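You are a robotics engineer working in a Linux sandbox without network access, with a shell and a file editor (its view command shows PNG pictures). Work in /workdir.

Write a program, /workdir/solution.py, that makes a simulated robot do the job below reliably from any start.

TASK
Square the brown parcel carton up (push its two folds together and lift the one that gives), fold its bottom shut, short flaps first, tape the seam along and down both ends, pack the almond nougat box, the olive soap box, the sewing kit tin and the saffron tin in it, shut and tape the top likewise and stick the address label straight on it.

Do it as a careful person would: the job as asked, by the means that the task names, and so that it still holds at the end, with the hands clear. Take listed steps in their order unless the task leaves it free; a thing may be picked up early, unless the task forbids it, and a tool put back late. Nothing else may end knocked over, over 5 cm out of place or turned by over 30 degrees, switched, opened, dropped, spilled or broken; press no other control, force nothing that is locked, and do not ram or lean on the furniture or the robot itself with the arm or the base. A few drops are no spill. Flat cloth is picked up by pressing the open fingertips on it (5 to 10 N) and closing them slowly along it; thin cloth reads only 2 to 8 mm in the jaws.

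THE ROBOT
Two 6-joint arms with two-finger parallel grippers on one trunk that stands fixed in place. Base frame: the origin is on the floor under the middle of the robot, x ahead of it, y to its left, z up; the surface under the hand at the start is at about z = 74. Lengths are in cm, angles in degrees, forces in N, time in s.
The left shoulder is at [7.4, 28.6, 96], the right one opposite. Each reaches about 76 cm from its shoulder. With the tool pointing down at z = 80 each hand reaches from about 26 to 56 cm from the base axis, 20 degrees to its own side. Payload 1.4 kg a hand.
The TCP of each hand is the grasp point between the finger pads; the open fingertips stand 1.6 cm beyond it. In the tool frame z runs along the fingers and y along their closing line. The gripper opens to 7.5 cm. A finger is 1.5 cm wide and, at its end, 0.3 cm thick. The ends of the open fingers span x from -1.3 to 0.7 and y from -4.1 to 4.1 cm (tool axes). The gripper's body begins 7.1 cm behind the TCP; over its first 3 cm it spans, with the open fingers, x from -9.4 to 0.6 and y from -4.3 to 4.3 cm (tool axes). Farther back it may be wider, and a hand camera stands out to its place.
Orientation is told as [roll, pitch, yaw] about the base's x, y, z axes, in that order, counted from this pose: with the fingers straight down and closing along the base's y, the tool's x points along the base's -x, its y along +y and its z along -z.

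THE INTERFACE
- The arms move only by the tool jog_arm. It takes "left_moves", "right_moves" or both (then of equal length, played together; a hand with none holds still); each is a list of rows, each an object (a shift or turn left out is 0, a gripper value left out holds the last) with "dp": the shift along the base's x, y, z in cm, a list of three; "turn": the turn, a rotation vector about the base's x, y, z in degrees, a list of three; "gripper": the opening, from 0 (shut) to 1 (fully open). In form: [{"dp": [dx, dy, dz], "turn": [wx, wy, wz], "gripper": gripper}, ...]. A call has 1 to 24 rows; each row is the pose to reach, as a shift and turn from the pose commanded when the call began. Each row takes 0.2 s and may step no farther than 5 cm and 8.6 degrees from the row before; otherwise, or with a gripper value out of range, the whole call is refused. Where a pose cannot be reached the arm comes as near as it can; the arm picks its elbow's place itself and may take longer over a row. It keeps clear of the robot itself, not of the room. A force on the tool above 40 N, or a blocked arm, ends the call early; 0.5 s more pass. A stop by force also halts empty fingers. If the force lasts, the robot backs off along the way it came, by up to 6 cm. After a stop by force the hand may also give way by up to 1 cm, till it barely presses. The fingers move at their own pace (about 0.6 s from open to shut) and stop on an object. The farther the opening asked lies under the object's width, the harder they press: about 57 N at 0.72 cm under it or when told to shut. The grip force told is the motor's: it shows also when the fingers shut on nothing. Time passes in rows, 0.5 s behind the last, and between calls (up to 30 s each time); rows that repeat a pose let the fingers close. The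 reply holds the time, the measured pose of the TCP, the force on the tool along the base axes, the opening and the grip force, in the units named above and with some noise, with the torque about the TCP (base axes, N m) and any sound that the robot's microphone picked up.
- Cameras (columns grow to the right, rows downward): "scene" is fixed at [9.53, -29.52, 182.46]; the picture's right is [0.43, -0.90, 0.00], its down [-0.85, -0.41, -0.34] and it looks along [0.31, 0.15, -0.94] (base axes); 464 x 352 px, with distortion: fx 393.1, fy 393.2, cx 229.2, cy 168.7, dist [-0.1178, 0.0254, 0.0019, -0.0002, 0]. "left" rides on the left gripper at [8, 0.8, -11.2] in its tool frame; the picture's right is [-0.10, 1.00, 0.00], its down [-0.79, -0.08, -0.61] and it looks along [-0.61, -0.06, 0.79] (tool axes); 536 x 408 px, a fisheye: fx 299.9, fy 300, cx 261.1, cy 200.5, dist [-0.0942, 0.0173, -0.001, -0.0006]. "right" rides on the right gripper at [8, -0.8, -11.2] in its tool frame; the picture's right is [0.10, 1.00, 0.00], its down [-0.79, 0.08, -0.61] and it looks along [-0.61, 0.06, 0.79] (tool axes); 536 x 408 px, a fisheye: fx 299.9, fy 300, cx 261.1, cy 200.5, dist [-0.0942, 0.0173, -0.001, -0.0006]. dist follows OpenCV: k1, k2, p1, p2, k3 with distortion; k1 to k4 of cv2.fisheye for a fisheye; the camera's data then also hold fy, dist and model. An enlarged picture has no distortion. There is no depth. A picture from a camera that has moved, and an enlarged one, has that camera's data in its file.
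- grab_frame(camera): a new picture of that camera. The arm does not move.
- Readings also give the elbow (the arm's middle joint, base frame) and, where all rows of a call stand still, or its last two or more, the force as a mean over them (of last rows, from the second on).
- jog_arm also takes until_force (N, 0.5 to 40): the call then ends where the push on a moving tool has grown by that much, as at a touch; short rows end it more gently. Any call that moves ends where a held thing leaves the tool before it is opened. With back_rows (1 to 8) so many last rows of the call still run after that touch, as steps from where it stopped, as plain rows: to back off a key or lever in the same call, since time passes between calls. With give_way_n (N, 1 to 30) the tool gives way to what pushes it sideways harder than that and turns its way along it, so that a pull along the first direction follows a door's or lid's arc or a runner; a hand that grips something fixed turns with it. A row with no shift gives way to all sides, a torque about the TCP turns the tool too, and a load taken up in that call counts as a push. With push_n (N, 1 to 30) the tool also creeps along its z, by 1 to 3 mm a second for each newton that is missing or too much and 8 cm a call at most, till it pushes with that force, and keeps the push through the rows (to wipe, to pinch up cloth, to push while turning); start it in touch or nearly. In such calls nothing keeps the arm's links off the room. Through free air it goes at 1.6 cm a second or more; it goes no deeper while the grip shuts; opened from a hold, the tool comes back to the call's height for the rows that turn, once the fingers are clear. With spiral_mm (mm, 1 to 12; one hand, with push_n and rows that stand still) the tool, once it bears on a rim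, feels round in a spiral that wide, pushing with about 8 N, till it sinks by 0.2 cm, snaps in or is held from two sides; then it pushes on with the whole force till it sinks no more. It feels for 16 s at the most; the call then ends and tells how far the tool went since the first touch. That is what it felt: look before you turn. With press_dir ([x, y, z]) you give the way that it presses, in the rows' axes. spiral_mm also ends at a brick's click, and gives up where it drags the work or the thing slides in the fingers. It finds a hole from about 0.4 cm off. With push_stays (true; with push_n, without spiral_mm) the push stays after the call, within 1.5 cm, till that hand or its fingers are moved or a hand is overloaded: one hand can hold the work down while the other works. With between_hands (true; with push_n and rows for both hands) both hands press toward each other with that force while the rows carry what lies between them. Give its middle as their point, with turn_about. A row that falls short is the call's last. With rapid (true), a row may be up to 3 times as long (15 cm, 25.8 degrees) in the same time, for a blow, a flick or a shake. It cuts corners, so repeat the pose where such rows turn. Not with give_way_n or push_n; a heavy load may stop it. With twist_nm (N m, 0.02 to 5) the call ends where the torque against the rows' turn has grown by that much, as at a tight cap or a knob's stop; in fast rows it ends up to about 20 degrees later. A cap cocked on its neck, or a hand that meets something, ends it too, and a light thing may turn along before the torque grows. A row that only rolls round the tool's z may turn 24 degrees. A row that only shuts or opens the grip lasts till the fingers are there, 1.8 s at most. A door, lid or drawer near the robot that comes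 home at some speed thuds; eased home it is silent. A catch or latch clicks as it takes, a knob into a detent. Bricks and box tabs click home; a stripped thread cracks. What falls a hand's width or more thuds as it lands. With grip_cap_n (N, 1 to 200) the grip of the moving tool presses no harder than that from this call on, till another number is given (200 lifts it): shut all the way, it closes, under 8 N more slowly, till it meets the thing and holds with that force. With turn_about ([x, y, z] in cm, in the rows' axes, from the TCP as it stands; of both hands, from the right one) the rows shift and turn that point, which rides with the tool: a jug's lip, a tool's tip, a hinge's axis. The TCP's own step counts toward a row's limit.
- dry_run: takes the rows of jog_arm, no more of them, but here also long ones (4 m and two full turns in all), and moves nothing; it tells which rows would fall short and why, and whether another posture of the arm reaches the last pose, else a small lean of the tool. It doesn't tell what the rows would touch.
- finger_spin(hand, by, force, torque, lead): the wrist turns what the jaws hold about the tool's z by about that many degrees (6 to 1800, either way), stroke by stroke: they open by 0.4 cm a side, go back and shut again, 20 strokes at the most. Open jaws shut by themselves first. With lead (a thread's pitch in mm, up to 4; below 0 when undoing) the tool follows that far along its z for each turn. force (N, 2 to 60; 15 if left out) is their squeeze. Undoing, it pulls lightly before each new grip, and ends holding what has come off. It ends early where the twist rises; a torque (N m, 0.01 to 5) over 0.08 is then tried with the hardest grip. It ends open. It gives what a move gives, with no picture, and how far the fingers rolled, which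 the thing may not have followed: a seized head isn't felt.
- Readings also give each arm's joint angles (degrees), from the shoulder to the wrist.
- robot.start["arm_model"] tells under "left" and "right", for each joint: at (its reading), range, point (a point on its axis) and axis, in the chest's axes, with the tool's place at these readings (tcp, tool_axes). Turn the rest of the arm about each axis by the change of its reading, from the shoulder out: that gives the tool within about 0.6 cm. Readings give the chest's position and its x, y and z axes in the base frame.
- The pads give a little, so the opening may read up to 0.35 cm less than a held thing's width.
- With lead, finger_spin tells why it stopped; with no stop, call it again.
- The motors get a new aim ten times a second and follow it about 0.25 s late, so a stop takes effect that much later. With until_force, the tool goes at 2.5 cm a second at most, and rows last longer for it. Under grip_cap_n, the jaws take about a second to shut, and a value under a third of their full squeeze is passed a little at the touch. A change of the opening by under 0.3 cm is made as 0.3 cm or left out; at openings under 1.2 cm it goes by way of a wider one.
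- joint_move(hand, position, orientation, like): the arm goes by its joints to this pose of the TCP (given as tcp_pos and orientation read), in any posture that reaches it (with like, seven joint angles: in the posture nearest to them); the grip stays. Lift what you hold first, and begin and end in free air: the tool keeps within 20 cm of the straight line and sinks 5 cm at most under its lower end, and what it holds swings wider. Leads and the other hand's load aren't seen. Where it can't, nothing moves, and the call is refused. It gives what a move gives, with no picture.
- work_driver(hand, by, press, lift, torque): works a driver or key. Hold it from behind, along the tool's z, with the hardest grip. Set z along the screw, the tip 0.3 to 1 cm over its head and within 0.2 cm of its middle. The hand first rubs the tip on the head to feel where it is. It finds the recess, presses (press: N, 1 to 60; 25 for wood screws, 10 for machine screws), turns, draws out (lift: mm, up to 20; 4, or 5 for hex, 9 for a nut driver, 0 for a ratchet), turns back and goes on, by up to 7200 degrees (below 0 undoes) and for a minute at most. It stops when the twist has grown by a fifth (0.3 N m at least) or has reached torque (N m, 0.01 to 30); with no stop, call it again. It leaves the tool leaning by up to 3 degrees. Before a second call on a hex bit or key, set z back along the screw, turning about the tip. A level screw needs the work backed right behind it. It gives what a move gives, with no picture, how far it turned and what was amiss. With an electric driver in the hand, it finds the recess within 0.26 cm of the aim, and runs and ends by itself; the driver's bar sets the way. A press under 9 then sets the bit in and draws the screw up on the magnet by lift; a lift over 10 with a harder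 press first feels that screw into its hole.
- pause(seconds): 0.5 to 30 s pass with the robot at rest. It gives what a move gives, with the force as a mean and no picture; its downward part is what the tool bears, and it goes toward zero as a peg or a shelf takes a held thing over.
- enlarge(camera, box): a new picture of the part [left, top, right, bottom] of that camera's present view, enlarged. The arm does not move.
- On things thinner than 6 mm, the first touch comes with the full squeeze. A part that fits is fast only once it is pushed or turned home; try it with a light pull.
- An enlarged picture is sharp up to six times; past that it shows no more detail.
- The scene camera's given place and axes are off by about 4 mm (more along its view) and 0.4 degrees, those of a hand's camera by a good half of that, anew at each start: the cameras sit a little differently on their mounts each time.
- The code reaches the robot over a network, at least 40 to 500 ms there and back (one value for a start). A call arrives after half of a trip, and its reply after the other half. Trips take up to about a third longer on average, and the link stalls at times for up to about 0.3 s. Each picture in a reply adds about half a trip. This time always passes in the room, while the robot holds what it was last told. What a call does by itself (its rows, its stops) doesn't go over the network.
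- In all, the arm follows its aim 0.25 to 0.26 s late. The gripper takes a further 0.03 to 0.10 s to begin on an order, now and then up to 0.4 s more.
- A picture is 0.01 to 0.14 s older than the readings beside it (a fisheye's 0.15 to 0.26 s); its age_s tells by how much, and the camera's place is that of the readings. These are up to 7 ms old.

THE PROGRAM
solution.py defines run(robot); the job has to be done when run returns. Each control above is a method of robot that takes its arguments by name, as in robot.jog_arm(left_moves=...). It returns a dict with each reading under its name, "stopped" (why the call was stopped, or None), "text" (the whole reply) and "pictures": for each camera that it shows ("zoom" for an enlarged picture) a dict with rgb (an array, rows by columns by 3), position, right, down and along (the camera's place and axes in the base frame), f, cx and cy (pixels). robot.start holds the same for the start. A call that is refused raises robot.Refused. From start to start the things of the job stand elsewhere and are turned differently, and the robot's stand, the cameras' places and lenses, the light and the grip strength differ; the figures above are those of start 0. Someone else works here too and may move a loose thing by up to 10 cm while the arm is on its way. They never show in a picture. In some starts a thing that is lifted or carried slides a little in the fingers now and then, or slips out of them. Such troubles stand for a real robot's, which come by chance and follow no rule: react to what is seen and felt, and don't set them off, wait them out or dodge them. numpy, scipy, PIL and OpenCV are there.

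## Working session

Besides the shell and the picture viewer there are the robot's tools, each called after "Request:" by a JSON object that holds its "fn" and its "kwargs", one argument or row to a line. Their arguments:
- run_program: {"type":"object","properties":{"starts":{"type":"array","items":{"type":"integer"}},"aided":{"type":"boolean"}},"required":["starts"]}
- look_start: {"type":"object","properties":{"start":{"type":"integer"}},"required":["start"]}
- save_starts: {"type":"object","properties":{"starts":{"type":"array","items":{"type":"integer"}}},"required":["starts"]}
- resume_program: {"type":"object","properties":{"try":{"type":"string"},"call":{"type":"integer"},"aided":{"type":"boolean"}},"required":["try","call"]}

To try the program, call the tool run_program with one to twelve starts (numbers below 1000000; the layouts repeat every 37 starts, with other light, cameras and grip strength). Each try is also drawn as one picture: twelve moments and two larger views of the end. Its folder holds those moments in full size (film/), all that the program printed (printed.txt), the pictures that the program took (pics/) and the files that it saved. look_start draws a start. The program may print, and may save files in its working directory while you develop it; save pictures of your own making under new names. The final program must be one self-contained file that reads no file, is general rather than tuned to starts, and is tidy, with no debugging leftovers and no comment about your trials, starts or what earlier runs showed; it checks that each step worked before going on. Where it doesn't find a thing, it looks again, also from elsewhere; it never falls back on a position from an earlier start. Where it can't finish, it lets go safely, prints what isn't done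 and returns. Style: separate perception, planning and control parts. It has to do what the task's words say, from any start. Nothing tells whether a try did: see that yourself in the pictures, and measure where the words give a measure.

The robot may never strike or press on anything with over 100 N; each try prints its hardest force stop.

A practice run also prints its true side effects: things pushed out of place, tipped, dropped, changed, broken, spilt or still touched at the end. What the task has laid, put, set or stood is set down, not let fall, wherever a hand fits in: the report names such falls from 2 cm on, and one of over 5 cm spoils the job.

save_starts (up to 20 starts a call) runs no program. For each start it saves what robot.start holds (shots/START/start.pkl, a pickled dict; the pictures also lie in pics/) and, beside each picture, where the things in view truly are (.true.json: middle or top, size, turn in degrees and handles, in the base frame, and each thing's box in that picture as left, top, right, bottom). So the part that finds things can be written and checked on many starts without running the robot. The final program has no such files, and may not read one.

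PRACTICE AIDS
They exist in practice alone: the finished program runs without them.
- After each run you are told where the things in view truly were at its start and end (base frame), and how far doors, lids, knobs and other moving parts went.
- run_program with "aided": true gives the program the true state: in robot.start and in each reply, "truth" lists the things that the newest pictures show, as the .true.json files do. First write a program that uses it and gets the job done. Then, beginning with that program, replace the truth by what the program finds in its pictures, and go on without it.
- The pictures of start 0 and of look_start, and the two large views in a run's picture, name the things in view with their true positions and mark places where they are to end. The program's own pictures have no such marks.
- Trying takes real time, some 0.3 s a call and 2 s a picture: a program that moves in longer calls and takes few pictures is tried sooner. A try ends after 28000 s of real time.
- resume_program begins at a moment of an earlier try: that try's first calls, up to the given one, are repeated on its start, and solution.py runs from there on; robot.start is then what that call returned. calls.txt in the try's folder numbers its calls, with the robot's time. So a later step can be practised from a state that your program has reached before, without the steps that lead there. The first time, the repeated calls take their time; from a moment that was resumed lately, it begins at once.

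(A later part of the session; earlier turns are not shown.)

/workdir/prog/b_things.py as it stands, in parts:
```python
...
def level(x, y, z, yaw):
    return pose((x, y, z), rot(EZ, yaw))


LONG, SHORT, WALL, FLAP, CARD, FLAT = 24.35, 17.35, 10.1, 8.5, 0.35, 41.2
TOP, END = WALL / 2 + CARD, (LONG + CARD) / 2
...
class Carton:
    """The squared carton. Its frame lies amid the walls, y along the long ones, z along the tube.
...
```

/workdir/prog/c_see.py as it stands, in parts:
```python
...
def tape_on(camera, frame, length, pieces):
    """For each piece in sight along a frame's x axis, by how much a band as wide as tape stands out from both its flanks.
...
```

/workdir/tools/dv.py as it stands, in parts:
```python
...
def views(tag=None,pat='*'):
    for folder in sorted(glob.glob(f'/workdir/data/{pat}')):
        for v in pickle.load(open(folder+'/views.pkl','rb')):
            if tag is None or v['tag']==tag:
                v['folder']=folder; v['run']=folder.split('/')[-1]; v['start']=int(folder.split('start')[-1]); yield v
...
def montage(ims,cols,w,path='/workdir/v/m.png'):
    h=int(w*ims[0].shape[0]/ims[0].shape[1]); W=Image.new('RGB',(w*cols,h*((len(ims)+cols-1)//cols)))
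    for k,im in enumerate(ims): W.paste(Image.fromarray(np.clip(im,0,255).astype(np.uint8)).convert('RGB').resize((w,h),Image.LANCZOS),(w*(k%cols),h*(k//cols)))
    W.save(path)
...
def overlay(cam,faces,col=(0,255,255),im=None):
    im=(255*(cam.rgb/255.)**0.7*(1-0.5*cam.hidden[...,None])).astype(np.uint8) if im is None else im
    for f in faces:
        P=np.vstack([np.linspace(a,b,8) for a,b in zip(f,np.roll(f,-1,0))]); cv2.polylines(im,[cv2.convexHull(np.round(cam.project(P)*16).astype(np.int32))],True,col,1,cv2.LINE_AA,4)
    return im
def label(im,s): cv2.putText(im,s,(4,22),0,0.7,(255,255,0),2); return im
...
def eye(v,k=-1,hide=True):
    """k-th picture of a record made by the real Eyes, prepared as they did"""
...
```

```bash
cd /workdir; cat tools/dv.py; ls data/153_start20/pics | grep png | tr '\n' ' '; head -12 runs/153_start20/log.txt | cut -c1-200
```

```text
# recorded views
exec(open('/workdir/tools/lib.py').read())
from PIL import Image
_FILES={}
def cam_of(folder,n,name):
    if folder not in _FILES:
        N=[int(l.split()[0]) for l in open(folder+'/calls.txt') if l.split()[3] in ('grab_frame','enlarge')]
        F=sorted((f[:-4] for f in glob.glob(folder+'/pics/*.png') if '/000_' not in f),key=lambda f:int(f.split('/')[-1].split('_')[0]))
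        _FILES[folder]=dict(zip(N,F)) if len(N)==len(F) else dict(zip([n-1 for n in N[-len(F):]],F))
    f=_FILES[folder][n]; assert f.endswith(name)
    d=json.load(open(f+'.json')); d['rgb']=np.array(Image.open(f+'.png').convert('RGB')); return Camera(d)
def views(tag=None,pat='*'):
    for folder in sorted(glob.glob(f'/workdir/data/{pat}')):
        for v in pickle.load(open(folder+'/views.pkl','rb')):
            if tag is None or v['tag']==tag:
                v['folder']=folder; v['run']=folder.split('/')[-1]; v['start']=int(folder.split('start')[-1]); yield v
def cams(v): return {name:cam_of(v['folder'],n,name) for n,name in v['pics']}
def montage(ims,cols,w,path='/workdir/v/m.png'):
    h=int(w*ims[0].shape[0]/ims[0].shape[1]); W=Image.new('RGB',(w*cols,h*((len(ims)+cols-1)//cols)))
    for k,im in enumerate(ims): W.paste(Image.fromarray(np.clip(im,0,255).astype(np.uint8)).convert('RGB').resize((w,h),Image.LANCZOS),(w*(k%cols),h*(k//cols)))
    W.save(path)
def room_of(s):
    r=Room(); r.things,r.poses,r.near_edge=dict(s['things']),dict(s['poses']),s['near_edge']; r.gun_home=s.get('gun_home')
    r.carton=None if s['carton'] is None else Carton(*s['carton']); return r
src=open('/workdir/dev/log.py').read()
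exec(src[src.index('def true_carton'):src.index('def rollrep')])
def scatter(d,title,xr=(-1.2,2),yr=(-1.6,1.2),S=360):
    im=np.full((S,S,3),255,np.uint8); px=lambda x,y:(int((x-xr[0])/(xr[1]-xr[0])*S),int(S-(y-yr[0])/(yr[1]-yr[0])*S))
    for g in np.arange(-3,3,0.5):
        c=(0,0,0) if g==0 else (210,210,210); cv2.line(im,px(g,-9),px(g,9),c); cv2.line(im,px(-9,g),px(9,g),c)
    col=cv2.applyColorMap((np.clip((d[:,2]+2)/3,0,1)*255).astype(np.uint8)[None],cv2.COLORMAP_JET)[0][:,::-1]
    for p,c in zip(d,col): cv2.circle(im,px(p[0],p[1]),1,c.tolist(),-1)
    cv2.putText(im,title,(5,18),0,0.6,(0,0,0),1); cv2.rectangle(im,(0,0),(S-1,S-1),(0,0,0)); return im
_G={}
def prep(v,name,hide=True):
    C=cams(v); cam=C[name]; key=(v['run'],'scene' if name=='zoom' else name)
    if key not in _G:
        first=next(w for w in views(None,v['run']) if any(n==key[1] for _,n in w['pics'])); _G[key]=grey_of(cams(first)[key[1]])
    cam.grey=_G[key]
    if hide:
        for h in HANDS: cam.hide(limbs(h,v['at'][h],v['opening'][h])[:3 if h==name else 9])
        cam.hide(TRUNK)
    return cam
def overlay(cam,faces,col=(0,255,255),im=None):
    im=(255*(cam.rgb/255.)**0.7*(1-0.5*cam.hidden[...,None])).astype(np.uint8) if im is None else im
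    for f in faces:
        P=np.vstack([np.linspace(a,b,8) for a,b in zip(f,np.roll(f,-1,0))]); cv2.polylines(im,[cv2.convexHull(np.round(cam.project(P)*16).astype(np.int32))],True,col,1,cv2.LINE_AA,4)
    return im
def label(im,s): cv2.putText(im,s,(4,22),0,0.7,(255,255,0),2); return im
def rect(T,sx,sy,z=0): return apply(T,np.c_[CORNERS*(sx/2,sy/2),np.full(4,z)])
def eye(v,k=-1,hide=True):
    """k-th picture of a record made by the real Eyes, prepared as they did"""
    n,name=v['pics'][k]; cam=cam_of(v['folder'],n,name); key='scene' if name=='zoom' else name
    tp=f"/workdir/runs/{v['run']}/trace.pkl"
    if os.path.exists(tp):
        if tp not in _G: _G[tp]=pickle.load(open(tp,'rb'))
        e=[e for e in _G[tp] if e['n']<=n]
        if e and n!=v['n']: v=dict(v,at=e[-1]['at'],opening=e[-1]['opening'])
    b=v['before']; G=b['greys']; cam.grey=G[key] if key in G else grey_of(cam)
    BIAS.update(b.get('bias',dict.fromkeys(HANDS,UNBIASED)))
    if 'mounts' in b: cam.T=b['mounts'][key]@cam.T if key=='scene' else v['at'][key]@inv(as_read(key,v['at'][key]))@cam.T@b['mounts'][key]
    elif key=='scene': cam.T[:3,3]+=b['offset']
    if hide:
        cam.hide(TRUNK)
        for h in HANDS: cam.hide(limbs(h,v['at'][h],v['opening'][h])[:3 if h==name else None])
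    return cam
000_left.png 000_right.png 000_scene.png 001_scene.png 004_zoom.png 005_zoom.png 009_left.png 013_left.png 017_left.png 021_left.png 028_left.png 032_left.png 036_left.png 042_right.png 045_right.png 050_right.png 054_right.png 061_right.png 065_right.png 069_right.png 072_zoom.png 073_zoom.png 075_scene.png 076_zoom.png 077_scene.png 079_left.png 081_zoom.png 083_left.png 084_zoom.png 087_zoom.png 107_right.png 124_right.png 137_right.png 150_right.png 167_right.png 180_right.png 192_right.png 202_right.png 205_left.png 207_zoom.png 208_scene.png 210_left.png 212_left.png 215_left.png 217_left.png 233_zoom.png 234_scene.png 236_left.png 238_left.png == 0 look the table over [1] t0
  [1] bounds edge 19.0 leaflet [72.6, -27.6]
  [3] find flat [40.3, 3.3] 3 err [2.1, 2.1, 0.0] 2
  [4] flat flat [40.3, 3.0] 3 err [2.1, 1.8, 0.0] 2
  [53] flat flat [40.3, 3.0] 3 err [2.1, 1.8, 0.0] 2
  [54] calibrate [[0.3, -0.3, -0.2, 1.9, 2.5, -0.9], [-0.5, -0.1, 0.9, 2.2, -1.9, -0.0]] flat err [0.1, 0.1, 0.0] -0 scene [-2.0, -1.7, 0.0] [(1237, 0.1)] cpu 14
  [59] find gun [49.8, 31.2] 141 err [7.1, 0.2, 0.0] 135
  [59] bounds edge 17.2 leaflet [70.8, -28.5]
  [62] find label [53.6, 47.6] 16 err [-0.1, 0.6, 0.0] 0
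  [63] find nougat [33.3, -39.0] 51 err [-0.7, -0.9, 0.0] 1
  [63] find soap [32.5, -24.9] 8 err [-0.8, -0.8, 0.0] -0
  [63] find kit [47.6, -28.4] -79 err [-0.6, -0.7, 0.0] 1
```

```bash
cd /workdir; export OMP_NUM_THREADS=1; cat > /tmp/g1.py <<'E'
exec(open('/workdir/tools/dv.py').read())
ims=[]
for v in views('find','153_start20'):
    print(v['n'],v['args'] if 'args' in v else '',v['pics'])
    if v['args'][0]=='gun':
        for k in range(len(v['pics'])):
            c=eye(v,k); ims.append(label(overlay(c,[]),str(v['pics'][k])))
montage(ims,4,450)
E
python3 /tmp/g1.py; sed -n '/def survey/,/def goods/p' prog/f_eyes.py; sed -n '1,43p' prog/f_eyes.py
```

```text
3 ['flat'] [(3, 'zoom')]
59 ['gun'] [(55, 'scene'), (56, 'zoom'), (57, 'scene'), (59, 'left')]
62 ['label'] [(60, 'zoom'), (62, 'left')]
63 ['almond nougat box'] [(63, 'zoom')]
63 ['olive soap box'] []
63 ['sewing kit tin'] []
63 ['saffron tin'] []
171 ['gun'] [(166, 'zoom'), (167, 'scene'), (169, 'left'), (171, 'left')]
195 ['gun'] [(190, 'zoom'), (191, 'scene'), (193, 'left'), (195, 'left')]
    def survey(self):
        """Find the bounds of the workplace and all the things, from behind arms that hide as little as may be."""
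        arms, room = self.arms, self.room
        for name in ("gun", "label"):
            self.note(name, spot_thing(self.scene, name, *self.haunt(name)))
        self.bounds(self.scene)
        arms.rests = {hand: plan_rest(room, hand, self.scene.T[:3, 3]) for hand in HANDS}
        arms.park()
        self.find("flat")
        self.calibrate()
        whole = self.look("scene")
        self.find("gun")
        self.bounds(whole)
        self.find("label")
        self.goods(GOODS)

    def goods(self, names):


# ======================================================================================
# Looking: which pictures are taken, and what the room's record learns from them
# ======================================================================================

# The hand that handles each thing, the middle of the part of the table where it is sought, and that part's reach
HAUNTS = {"gun": ("left", (50, 27), (18, 16)), "label": ("left", (48, 45), (18, 14)), "flat": ("right", (42, -8), (16, 22)),
          **dict.fromkeys(GOODS, ("right", (46, -35), (28, 28)))}


class Eyes:
    """Takes pictures and keeps the room's record in step with what they show."""

    def __init__(self, arms):
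        self.arms, self.room = arms, arms.room
        self.greys, self.mounts = {}, dict.fromkeys(("scene", *HANDS), pose())
        self.scene = self.look("scene")

    def prepared(self, camera, name):
        if name in HANDS:
            camera.T = self.arms.at(name) @ inv(self.arms.reading(name)) @ camera.T @ self.mounts[name]
        else:
            camera.T = self.mounts[name] @ camera.T
        if name not in self.greys:
            self.greys[name] = grey_of(camera)
        camera.grey = self.greys[name]
        camera.hide(TRUNK)
        for hand in HANDS:
            camera.hide(limbs(hand, self.arms.at(hand), self.arms.opening(hand))[:3 if hand == name else None])
        return camera

    def look(self, name):
        return self.prepared(self.arms.look(name), name)

    def zoom(self, points, spare):
        """An enlarged scene picture of these points and of so many pixels around them."""
        pixels, size = self.scene.project(points), vec(*self.scene.rgb.shape[1::-1])
        box = *np.clip(pixels.min(axis=0) - spare, 0, size - 40), *np.clip(pixels.max(axis=0) + spare, 40, size)
        return self.prepared(self.arms.enlarge("scene", box), "scene")

    def look_at(self, hand, target, distance, *view):
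        self.arms.travel({hand: plan_viewing(self.room, hand, target, distance, *view)}, grip={hand: 7.5})
```

View /workdir/v/m.png

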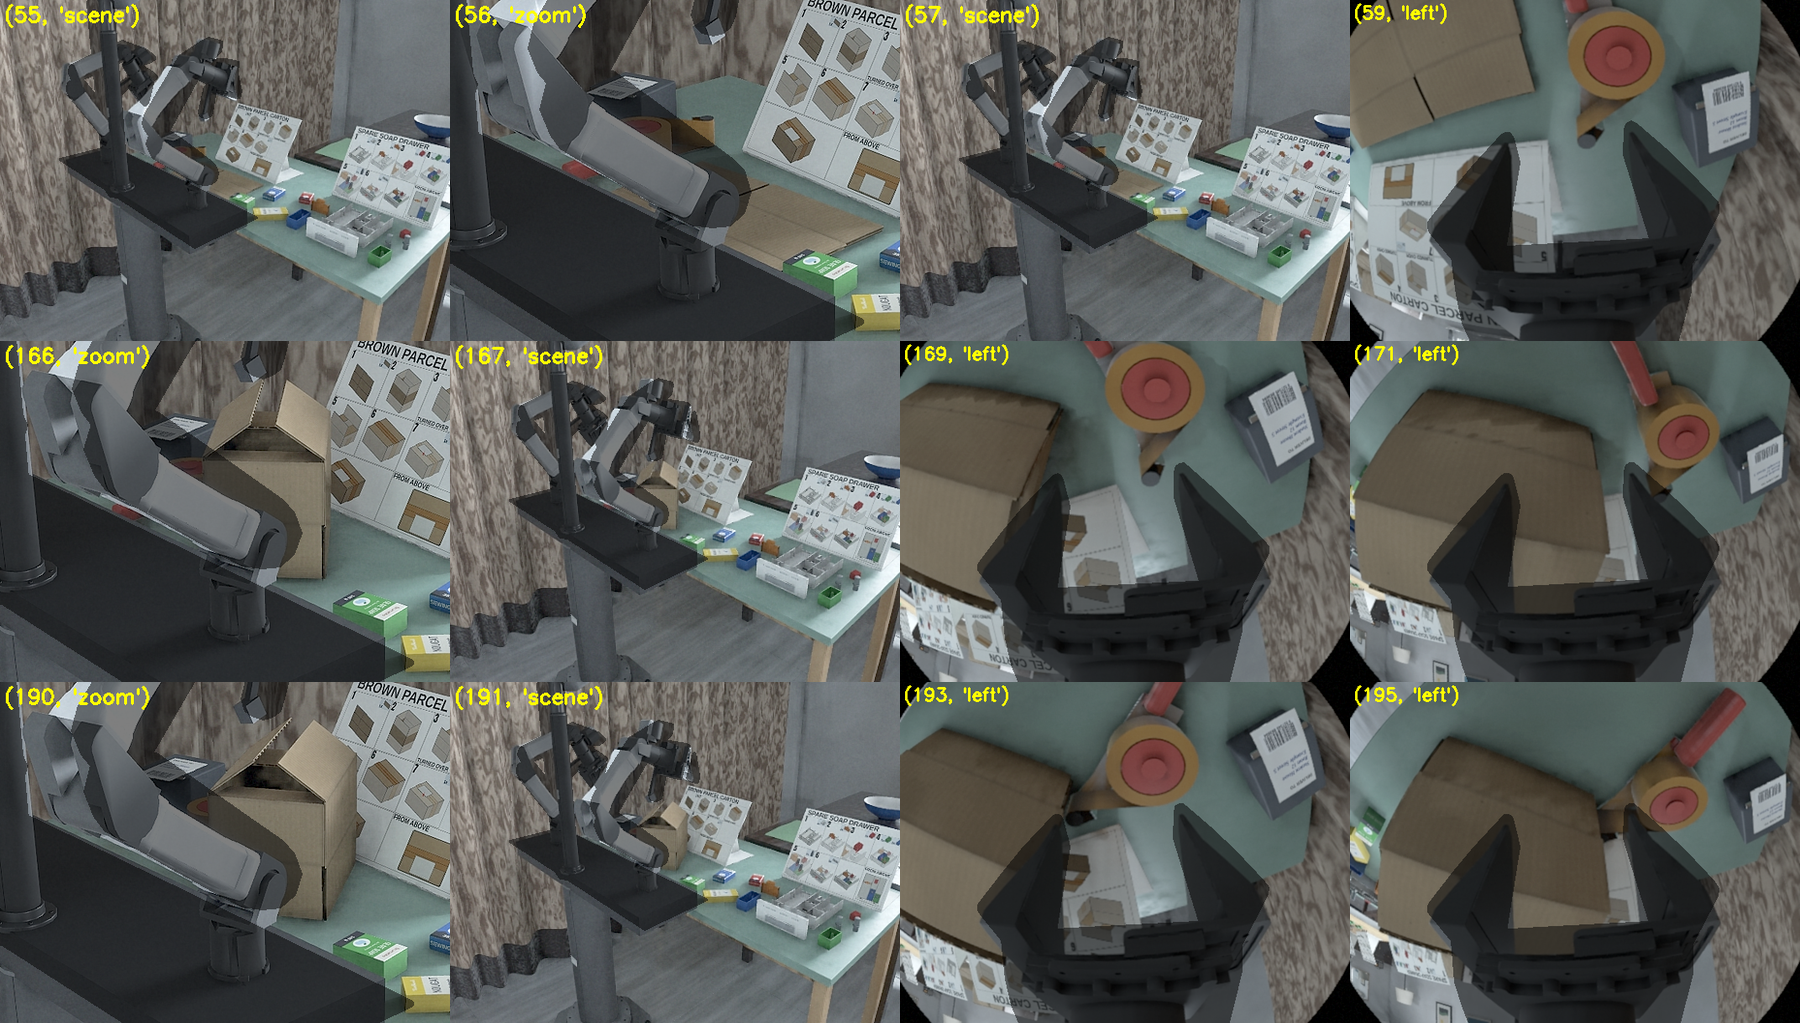

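```bash
cd /workdir; export OMP_NUM_THREADS=1; cat > /tmp/g2.py <<'E'
exec(open('/workdir/tools/dv.py').read())
ims=[]
for run,n0 in (('153_start3',162),('153_start71',396)):
    k0=len(ims)
    for v in views(None,run):
        if v['n']>=n0 and v['tag'] in ('find','close_look') and len(ims)-k0<8:
            print(run,v['tag'],v['n'],v['args'],v['pics'])
            for k in range(len(v['pics'])):
                if v['pics'][k][1]!='scene' and len(ims)-k0<8:
                    c=eye(v,k); ims.append(label(overlay(c,[]),run[-3:]+str(v['pics'][k])))
montage(ims,4,450)
E
python3 /tmp/g2.py; grep -n "gun" runs/153_start3/log.txt | cut -c1-160;  grep -n "gun" runs/153_start71/log.txt | cut -c1-160 | tail -20
```

```text
153_start3 find 171 ['gun'] [(168, 'zoom'), (169, 'scene'), (171, 'left')]
153_start3 close_look 175 ['left', 'gun'] [(175, 'left')]
153_start3 find 181 ['gun'] [(177, 'zoom'), (178, 'scene'), (181, 'left')]
153_start3 close_look 184 ['left', 'gun'] [(184, 'left')]
153_start3 close_look 186 ['left', 'gun'] [(186, 'left')]
153_start3 close_look 192 ['left', 'gun'] [(192, 'left')]
153_start71 find 403 ['gun'] [(402, 'zoom'), (403, 'scene')]
153_start71 close_look 406 ['left', 'gun'] [(406, 'left')]
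153_start71 find 409 ['gun'] [(408, 'zoom'), (409, 'scene')]
153_start71 close_look 411 ['left', 'gun'] [(411, 'left')]
153_start71 close_look 413 ['left', 'gun'] [(413, 'left')]
153_start71 close_look 416 ['left', 'gun'] [(416, 'left')]
153_start71 find 419 ['gun'] [(418, 'zoom'), (419, 'scene')]
153_start71 close_look 422 ['left', 'gun'] [(422, 'left')]
7:  [59] find gun [58.9, 31.6] -2 no truth
29:  [157] close_look gun [59.1, 31.8] -3 err [0.2, 0.6, 0.0] 0
30:  [159] close_look gun [59.4, 31.7] -3 err [0.5, 0.5, 0.0] 0
31:  STOP 162 take_gun/swing_gun stopped in row 24 (left hand): the held thing left the tool; the commanded pose is now the measured one
32:  [171] find gun [52.0, 44.9] -22 err [2.8, 3.6, -2.0] 12
34:  [175] close_look gun UNSEEN
35:  [181] find gun [51.1, 45.2] -24 err [1.9, 3.9, -2.0] 11
36:  [184] close_look gun UNSEEN
37:  [186] close_look gun [51.0, 44.1] -31 err [1.7, 2.8, -2.0] 4
38:  [192] close_look gun [51.4, 45.1] -24 err [1.4, 2.6, -2.0] 4
39:  [194] close_look gun [51.4, 45.0] -27 err [1.4, 2.5, -2.0] 1
40:  [199] close_look gun [51.6, 45.2] -27 err [1.5, 2.5, -2.0] 2
41:  [201] close_look gun [51.6, 45.2] -28 err [1.5, 2.5, -2.0] 1
42:  [206] close_look gun [52.0, 45.5] -27 err [1.7, 2.6, -2.0] 4
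43:  [208] close_look gun [51.8, 45.4] -30 err [1.5, 2.5, -2.0] 1
44:  [213] close_look gun [52.0, 45.5] -31 err [1.4, 2.5, -2.0] 0
45:  [215] close_look gun [52.0, 45.6] -28 err [1.4, 2.5, -2.0] 2
46:FAILED 218 Failure('the gun does not come into the hand') pick:2487 < swing_gun:2529 < take_gun:2555 < tape_seam:2741 < run:3087
38:  [181] gun_grip [-9.5, -1.3, 0.2] -8.3 true [-9.7, -1.5, -0.5] -9.1 roller err [-0.3, 0.3, 0.2]
44:  [211] gun_grip [-9.6, -1.4, 0.2] 37.6 true [-10.3, -1.5, -0.9] 39.6 roller err [-1.5, -0.1, 1.4]
48:  [226] find gun [37.7, 27.2] -2 err [-0.2, -0.0, 0.0] 0
85:  [391] close_look gun [38.1, 27.4] -2 err [0.2, 0.2, 0.0] 0
86:  [393] close_look gun [38.2, 27.7] -2 err [0.3, 0.4, 0.0] 0
87:  STOP 396 take_gun/swing_gun stopped in row 7 (left hand): the held thing left the tool; the commanded pose is now the measured one
88:  [403] find gun [14.9, 25.8] -174 err [-15.9, -1.2, -2.0] -167
90:  [406] close_look gun UNSEEN
91:  [409] find gun [14.9, 25.8] -174 err [-15.9, -1.2, -2.0] -167
92:  [411] close_look gun UNSEEN
93:  STOP 412 lift_gun/pick stopped in row 6 (left hand): the force on the tool changed by as much as was asked; the commanded pose now li
94:  [413] close_look gun [17.0, 24.6] -177 err [-13.4, -2.0, -2.0] -176
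95:  [416] close_look gun UNSEEN
96:  [419] find gun [15.1, 24.7] -172 err [-15.4, -2.0, -2.0] -170
97:  [422] close_look gun [15.2, 25.1] 180 err [-15.3, -1.6, -2.0] -178
98:  [424] close_look gun [14.8, 25.4] 176 err [-15.7, -1.3, -2.0] 178
99:  STOP 425 lift_gun/pick stopped in row 6 (left hand): the force on the tool changed by as much as was asked; the commanded pose now li
100:  [426] close_look gun [16.3, 25.3] -178 err [-14.8, -1.5, -2.0] -176
101:  [429] close_look gun UNSEEN
103:FAILED 442 Failure('the gun is nowhere to be seen') find:1929 < outer:3027 < hover:2466 < pick:2475 < lift_gun:2507 < turn_gun:2517 < take_gun:2549 < tape_s
```

View /workdir/v/m.png

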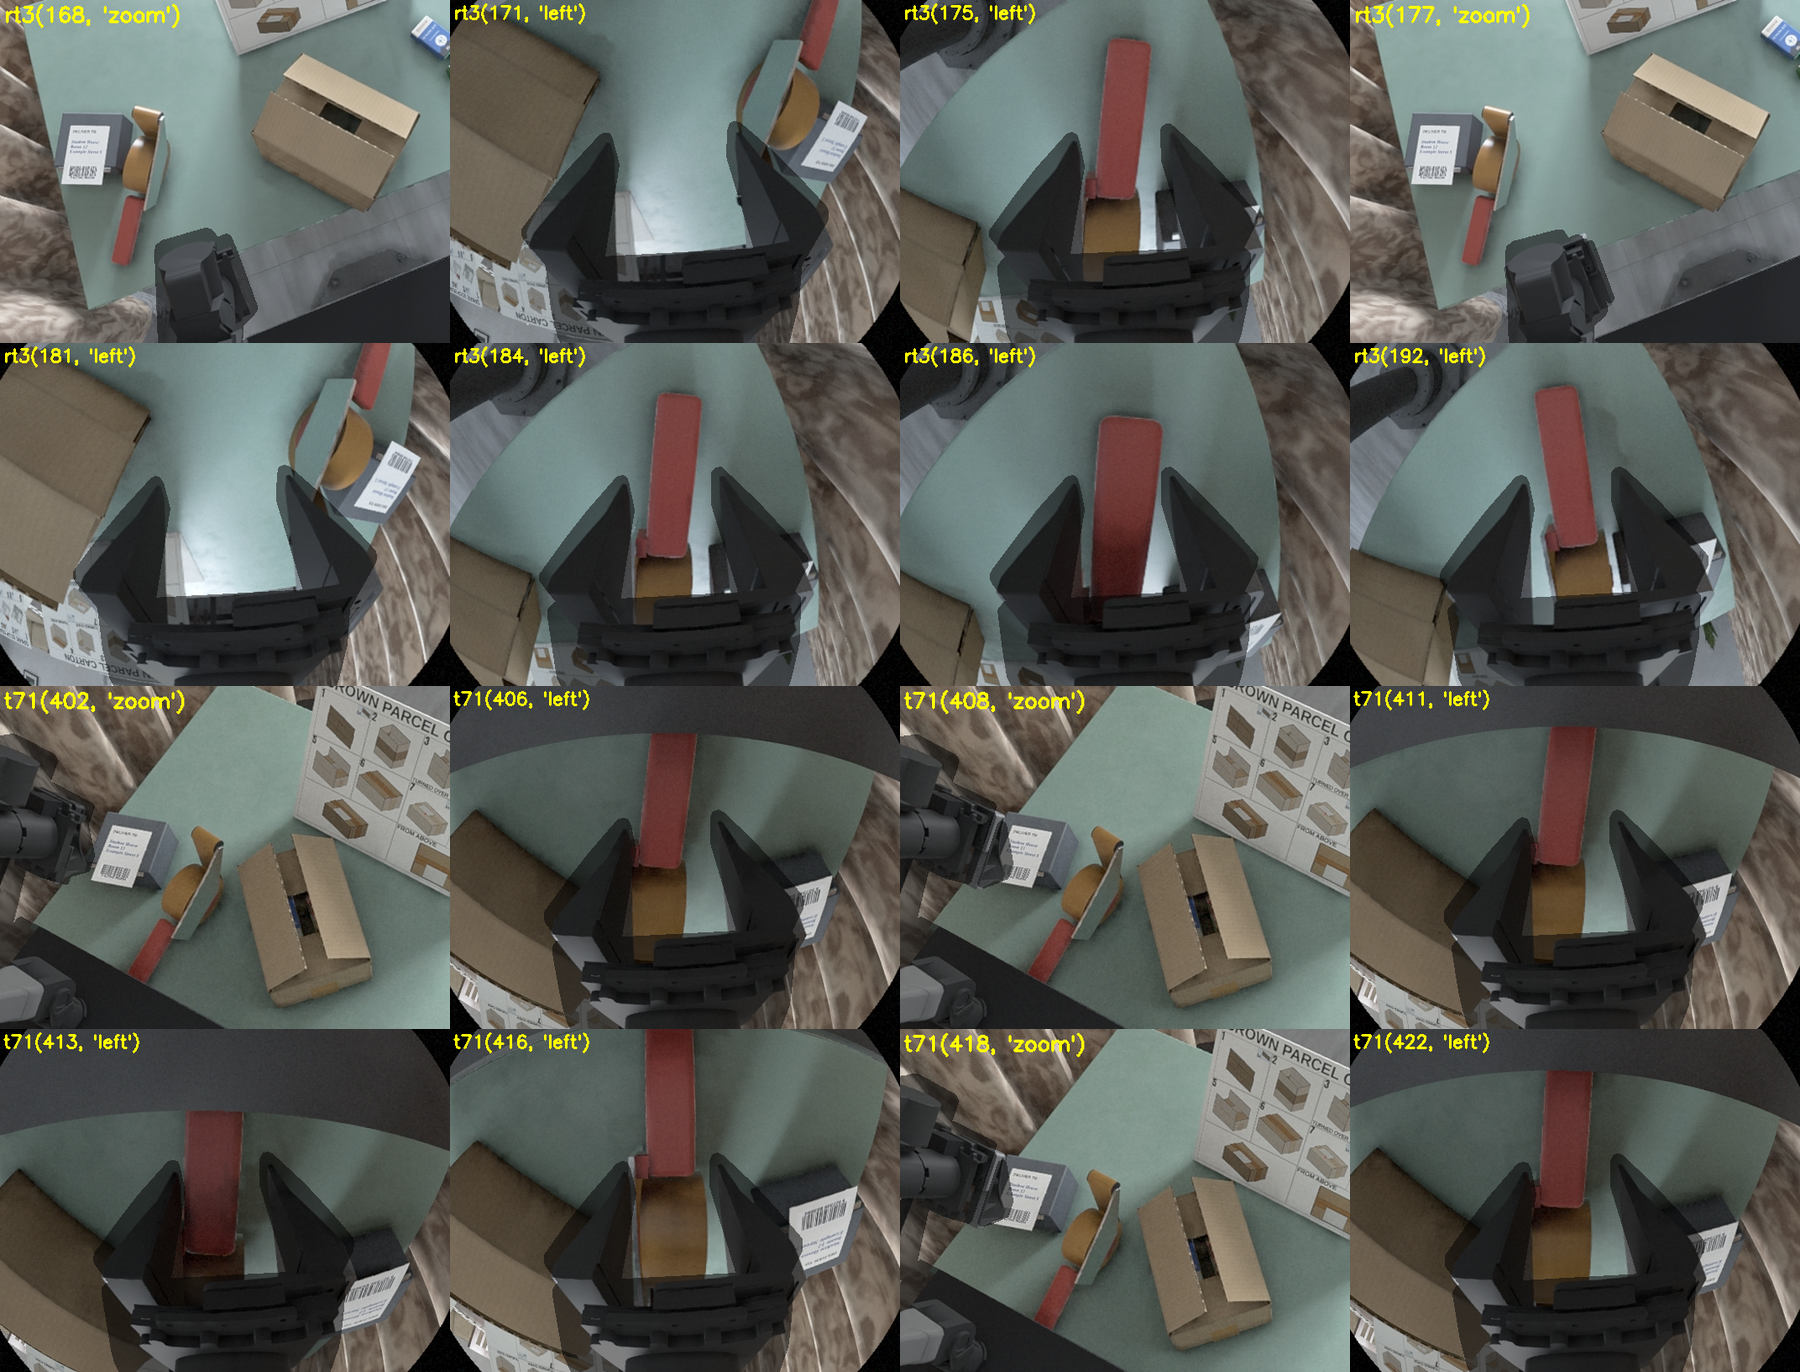

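```bash
cd /workdir; export OMP_NUM_THREADS=1; sed -n '/^== 10/,$p' runs/153_start13/log.txt | cut -c1-170 | head -70
```

```text
== 10 tape the top [356] t1101
  [358] close_look gun [40.8, 30.8] -5 err [-0.0, 0.1, 0.0] -0
  [360] close_look gun [41.0, 30.8] -5 err [0.2, 0.1, 0.0] -0
  [366] gun_grip [-10.1, -1.3, 0.2] -9.3 true [-10.1, -1.5, -0.5] -7.5 roller err [-1.3, 0.3, -0.5]
  [374] sight_roller read err [-1.5, 0.2, -0.2] seen err [0.4, 0.1, -0.2] true n 1.6
  [376] gun_grip [-9.9, -1.3, 0.2] -5.0 true [-10.2, -1.7, -0.5] -6.9 roller err [0.3, 0.2, -0.0]
  [377] sight_roller read err [0.1, 0.4, -0.0] seen err [0.3, 0.2, -0.4] true n -0.0
  [384] gun_grip [-9.8, -0.8, 0.2] -4.7 true [-10.2, -1.6, -0.5] -6.6 roller err [-0.1, -0.2, 0.6]
  [385] sight_roller read err [0.1, -0.2, 0.6] seen err [0.1, -1.4, 1.3] true n 0.3
  HEARD 387 first_wall/roll snap, rip
  [394] sight_roller read err [0.4, -0.7, -0.1] seen err [0.1, -0.2, 0.1] true n -0.2
  [396] sight_roller read err [0.3, -1.0, -0.5] seen err [0.7, 0.1, -0.1] true n -1.1
  [398] sight_roller read err [0.8, -0.9, -0.9] seen err [0.2, -0.2, -0.1] true n -1.8
  HEARD 403 lay/roll snap, rip, rip
  HEARD 404 last_wall/roll snap
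  [413] gun_grip [-10.0, -1.1, 0.2] 42.3 true [-10.7, -1.4, -0.9] 45.2 roller err [-2.0, -0.1, 1.3]
  [420] carton taped [38.3, 8.0, -43.3, 90.0] moved [0.0, 0.0, 0.0] err [-0.2, -0.1, -1.5] corner 90/88.8 tilt 90 dz -0.5 {'near': 90, 'left': 90, 'right': 101, 'far': 89
  [420] seam_covered close=False False
  [425] carton taped [38.4, 8.0, -42.2, 90.0] moved [0.1, 0.0, 1.0] err [-0.0, -0.1, -0.5] corner 90/88.8 tilt 90 dz -0.5 {'near': 90, 'left': 90, 'right': 101, 'far': 89
  [425] seam_covered close=True False
  [425] taped () False
  [426] find gun [41.0, 30.7] -6 err [0.3, -0.1, 0.0] -1
  [427] carton tape_seam [38.3, 8.0, -42.6, 90.0] moved [-0.1, 0.0, -0.3] err [-0.2, -0.1, -0.8] corner 90/88.8 tilt 90 dz -0.5 {'near': 90, 'left': 90, 'right': 101, 'fa
  [430] close_look gun [40.8, 30.8] -6 err [0.1, 0.0, 0.0] -1
  [432] close_look gun [41.2, 30.8] -6 err [0.5, 0.0, 0.0] -1
  [438] gun_grip [-10.1, -1.3, 0.2] -7.6 true [-9.8, -1.5, -0.6] -3.5 roller err [-2.2, 0.3, -1.2]
  [446] sight_roller read err [-2.8, 0.3, -0.5] seen err [0.2, 0.4, -0.4] true n 2.6
  [448] gun_grip [-9.5, -1.3, 0.2] -0.6 true [-9.8, -1.6, -0.7] -2.8 roller err [0.2, 0.2, 0.0]
  [449] sight_roller read err [-0.0, 0.2, 0.0] seen err [0.3, 0.2, -0.6] true n -0.1
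  HEARD 457 withdraw/roll snap
  [467] gun_grip [-9.6, -0.8, 0.2] 35.9 true [-10.2, -1.5, -0.9] 38.8 roller err [-2.0, -0.3, 1.4]
  [470] gun_grip [-9.5, -0.8, 0.2] 42.9 true [-10.4, -1.4, -0.9] 46.3 roller err [-2.2, -0.3, 1.5]
  [477] carton taped [38.3, 8.0, -42.6, 90.0] moved [0.0, 0.0, 0.0] err [-0.1, -0.1, -0.8] corner 90/88.8 tilt 90 dz -0.5 {'near': 90, 'left': 90, 'right': 101, 'far': 89
  [477] seam_covered close=False False
  [482] carton taped [38.5, 8.1, -42.2, 90.0] moved [0.2, 0.1, 0.3] err [0.1, -0.0, -0.5] corner 90/88.8 tilt 90 dz -0.5 {'near': 90, 'left': 90, 'right': 101, 'far': 89}
  [482] seam_covered close=True False
  [482] taped () False
  [483] find gun [40.9, 30.6] -6 err [0.3, -0.1, 0.0] -1
  [484] carton tape_seam [38.3, 8.0, -43.3, 90.0] moved [-0.2, -0.2, -1.0] err [-0.2, -0.2, -1.5] corner 90/88.8 tilt 90 dz -0.5 {'near': 90, 'left': 90, 'right': 101, 'f
  [492] carton settle [38.3, 8.0, -43.3, 90.0] moved [-0.7, 0.0, -3.3] err [-0.2, -0.2, -1.3] corner 90/88.8 tilt 90 dz -0.5 {'near': 90, 'left': 90, 'right': 101, 'far':
  [494] close_look gun [40.7, 30.9] -6 err [0.1, 0.2, 0.0] -1
  [496] close_look gun [40.7, 31.1] -5 err [0.1, 0.4, 0.0] -0
  [502] gun_grip [-9.7, -1.3, 0.2] -7.6 true [-9.7, -1.4, -0.5] -4.9 roller err [-1.7, 0.2, -0.7]
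  [510] sight_roller read err [-2.2, 0.1, -0.3] seen err [0.2, 0.1, -0.2] true n 2.1
  [512] gun_grip [-9.4, -1.3, 0.2] -1.8 true [-9.7, -1.5, -0.7] -4.6 roller err [0.3, 0.1, 0.0]
  [513] sight_roller read err [0.2, 0.3, 0.0] seen err [0.4, 0.2, -0.4] true n -0.1
  HEARD 515 first_wall/roll rip, snap, rip
  HEARD 516 lay/roll snap, rip
  [522] sight_roller read err [0.7, -0.7, -0.1] seen err [0.2, -1.1, 0.3] true n -0.7
  [524] sight_roller read err [0.2, -0.8, -0.4] seen err [0.4, -3.7, 0.1] true n -0.8
  [526] sight_roller read err [0.4, -0.7, -0.8] seen err [0.1, -0.1, -0.1] true n -1.2
  HEARD 531 lay/roll snap, rip, rip
  HEARD 532 last_wall/roll snap
  [541] gun_grip [-9.5, -1.4, 0.2] 37.8 true [-10.1, -1.5, -1.0] 39.4 roller err [-1.5, 0.4, 1.2]
  [548] carton taped [38.3, 8.0, -43.3, 90.0] moved [0.0, 0.0, 0.0] err [-0.2, -0.2, -1.1] corner 90/88.8 tilt 90 dz -0.5 {'near': 90, 'left': 90, 'right': 101, 'far': 89
  [548] seam_covered close=False False
  [553] carton taped [38.4, 8.0, -42.7, 90.0] moved [0.1, 0.0, 0.6] err [-0.0, -0.2, -0.5] corner 90/88.8 tilt 90 dz -0.5 {'near': 90, 'left': 90, 'right': 101, 'far': 89
  [553] seam_covered close=True False
  [553] taped () False
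  [554] find gun [40.8, 30.5] -7 err [0.3, -0.1, 0.0] -1
  [555] carton tape_seam [38.2, 8.0, -43.4, 90.0] moved [-0.2, 0.0, -0.8] err [-0.3, -0.2, -1.3] corner 90/88.8 tilt 90 dz -0.5 {'near': 90, 'left': 90, 'right': 101, 'fa
  [563] carton settle [38.3, 8.0, -43.3, 90.0] moved [-0.7, 0.0, -3.3] err [-0.1, -0.1, -1.3] corner 90/88.8 tilt 90 dz -0.5 {'near': 90, 'left': 90, 'right': 101, 'far':
  [565] close_look gun [40.6, 30.7] -7 err [0.1, 0.1, 0.0] -1
  [567] close_look gun [40.7, 30.6] -7 err [0.2, 0.0, 0.0] -1
  [573] gun_grip [-9.8, -1.3, 0.2] -7.3 true [-10.1, -1.5, -0.4] -7.0 roller err [-0.7, -0.0, 0.1]
  [581] sight_roller read err [-1.0, 0.3, 0.0] seen err [0.2, 0.2, 0.0] true n 1.1
  [583] gun_grip [-9.8, -1.3, 0.2] -4.5 true [-10.1, -1.5, -0.6] -6.7 roller err [0.3, 0.1, 0.1]
  [584] sight_roller read err [0.1, 0.3, 0.1] seen err [0.3, 0.1, -0.4] true n -0.1
  HEARD 591 withdraw/roll rip, snap
  [601] gun_grip [-10.1, -0.8, 0.2] 37.2 true [-10.5, -1.5, -0.8] 40.1 roller err [-1.9, -0.3, 1.2]
```

```bash
cd /workdir; export OMP_NUM_THREADS=1; cat > /tmp/g3.py <<'E'
exec(open('/workdir/tools/dv.py').read())
ims=[]
for run in ('153_start13','153_start41','153_start30'):
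    for v in views(None,run):
        if v['n']>=350 and v['tag'] in ('seam_covered','taped'):
            for k in range(len(v['pics'])):
                c=eye(v,k); ims.append(label(overlay(c,[]),run[-2:]+str(v['pics'][k])+v['tag'][:4]))
                print(run,v['tag'],v['pics'][k])
print(len(ims))
montage(ims[:20],5,380)
E
python3 /tmp/g3.py | tail -1; sed -n '/def seam_covered/,/def packed/p' prog/f_eyes.py; sed -n '/^def tape_on/,/^def find_gun/p' prog/c_see.py
```

```text
4
    def seam_covered(self, close):
        """Whether most of the seam is in sight, and tape on all of that."""
        camera = self.carton(close=close)
        seam = tape_on(camera, self.room.carton.T @ level(0, 0, TOP, 90), LONG - 2, 18)
        return len(seam) > 12 and np.all(seam > np.maximum(0.6 * ndimage.median_filter(seam, 7, mode="mirror"), 0.05))

    def taped(self):
        """Whether tape lies all along the seam and down both ends."""
        if not self.seam_covered(False) and not self.seam_covered(True):
            return False
        carton = self.room.carton
        walls = {hand: carton.flap_frame(hand, 0) @ pose((CARD / 2, 0, -2.1), rot(EY, 90)) for hand in HANDS}
        self.arms.travel({hand: plan_viewing(self.room, hand, wall[:3, 3], 24, 40, yaw_of(-wall[:3, 2])) for hand, wall in walls.items()},
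                         grip=dict.fromkeys(HANDS, 7.5))
        return all(np.all(tape_on(self.look(hand), wall, 2.6, 1) > 0.02) for hand, wall in walls.items())

    def packed(self, name):
def tape_on(camera, frame, length, pieces):
    """For each piece in sight along a frame's x axis, by how much a band as wide as tape stands out from both its flanks.

    It is more orange than they are or, where it gleams, lighter."""
    plan = Plan(camera, frame, (length / 2, 7), 0.2)
    layers = plan.tints @ unit(np.subtract(*PALETTE["orange"], *PALETTE["card"])), np.log(plan.light + 4)
    return vec(*(max(across[k + 9:k + 29].mean() - max(across[k:k + 5].mean(), across[k + 33:k + 38].mean())
                     for across in (layer[rows].mean(axis=0) for layer in layers) for k in range(len(across) - 37))
                 for rows in np.array_split(np.arange(len(plan.light)), pieces) if plan.seen[rows, 12:-12].all()))


# --------------------------------------------------------------------------------------
# Things in the hand
# --------------------------------------------------------------------------------------

RED_PART, TAPE_PART = dict(red=1.5, orange=-0.5), dict(orange=1.5, yellow=0.5, card=-0.4, red=-0.5)
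STEEL_PART = dict(table=0.0, grey=0.0, card=0.0, blue=0.0, green=0.0, orange=-0.5)
HELD_GUN = np.array([*GUN_PARTS, prism([(8.5, 3.3), (13.0, -5.7)], -2.4, 2.4), prism(disc(ROLLER, ROLLER_RADIUS), -2.4, 2.4),
                     prism(disc(ROLL, 3.7), 2.4, 2.5), prism(disc(ROLL, 3.7), -2.5, -2.4),
                     prism([(-3.7, -3.2), (-3.7, 2.2), (6.3, 2.2), (14.8, -4.4), (13.8, -5.6)], -2.9, -2.6)])
HELD_COLOURS = (RED_PART, TAPE_PART, TAPE_PART, dict(TAPE_PART, grey=-0.3), RED_PART, RED_PART, STEEL_PART)


def find_gun(camera, tool, grip, spreads, height=None):
```

View /workdir/v/m.png

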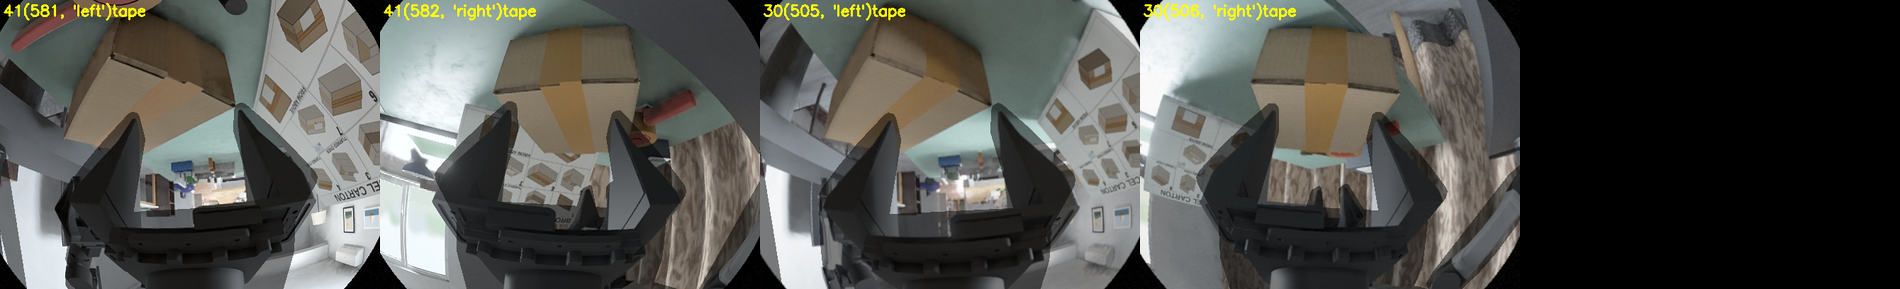

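```bash
cd /workdir; export OMP_NUM_THREADS=1; cat > /tmp/g3.py <<'E'
exec(open('/workdir/tools/dv.py').read())
ims=[]
for run,ns in (('153_start13',(420,425,477,482,548,553,608,613)),('153_start41',(447,452,512,517,577)),('153_start30',(432,437,502))):
    for v in views('carton',run):
        if v['n'] in ns:
            c=eye(v,-1); ims.append(label(overlay(c,[]),run[-2:]+str(v['pics'][-1])))
            T=Carton(*v['after']['carton']).T if 'after' in v else None
            if T is not None: print(run,v['n'],np.round(tape_on(c,T@level(0,0,TOP,90),LONG-2,18),2).tolist())
print(len(ims),v.keys())
montage(ims[:16],4,450)
E
python3 /tmp/g3.py
```

```text
16 dict_keys(['tag', 'n', 'pics', 'truth', 'at', 'opening', 'room', 'args', 'result', 'before', 'phase', 'folder', 'run', 'start'])
```

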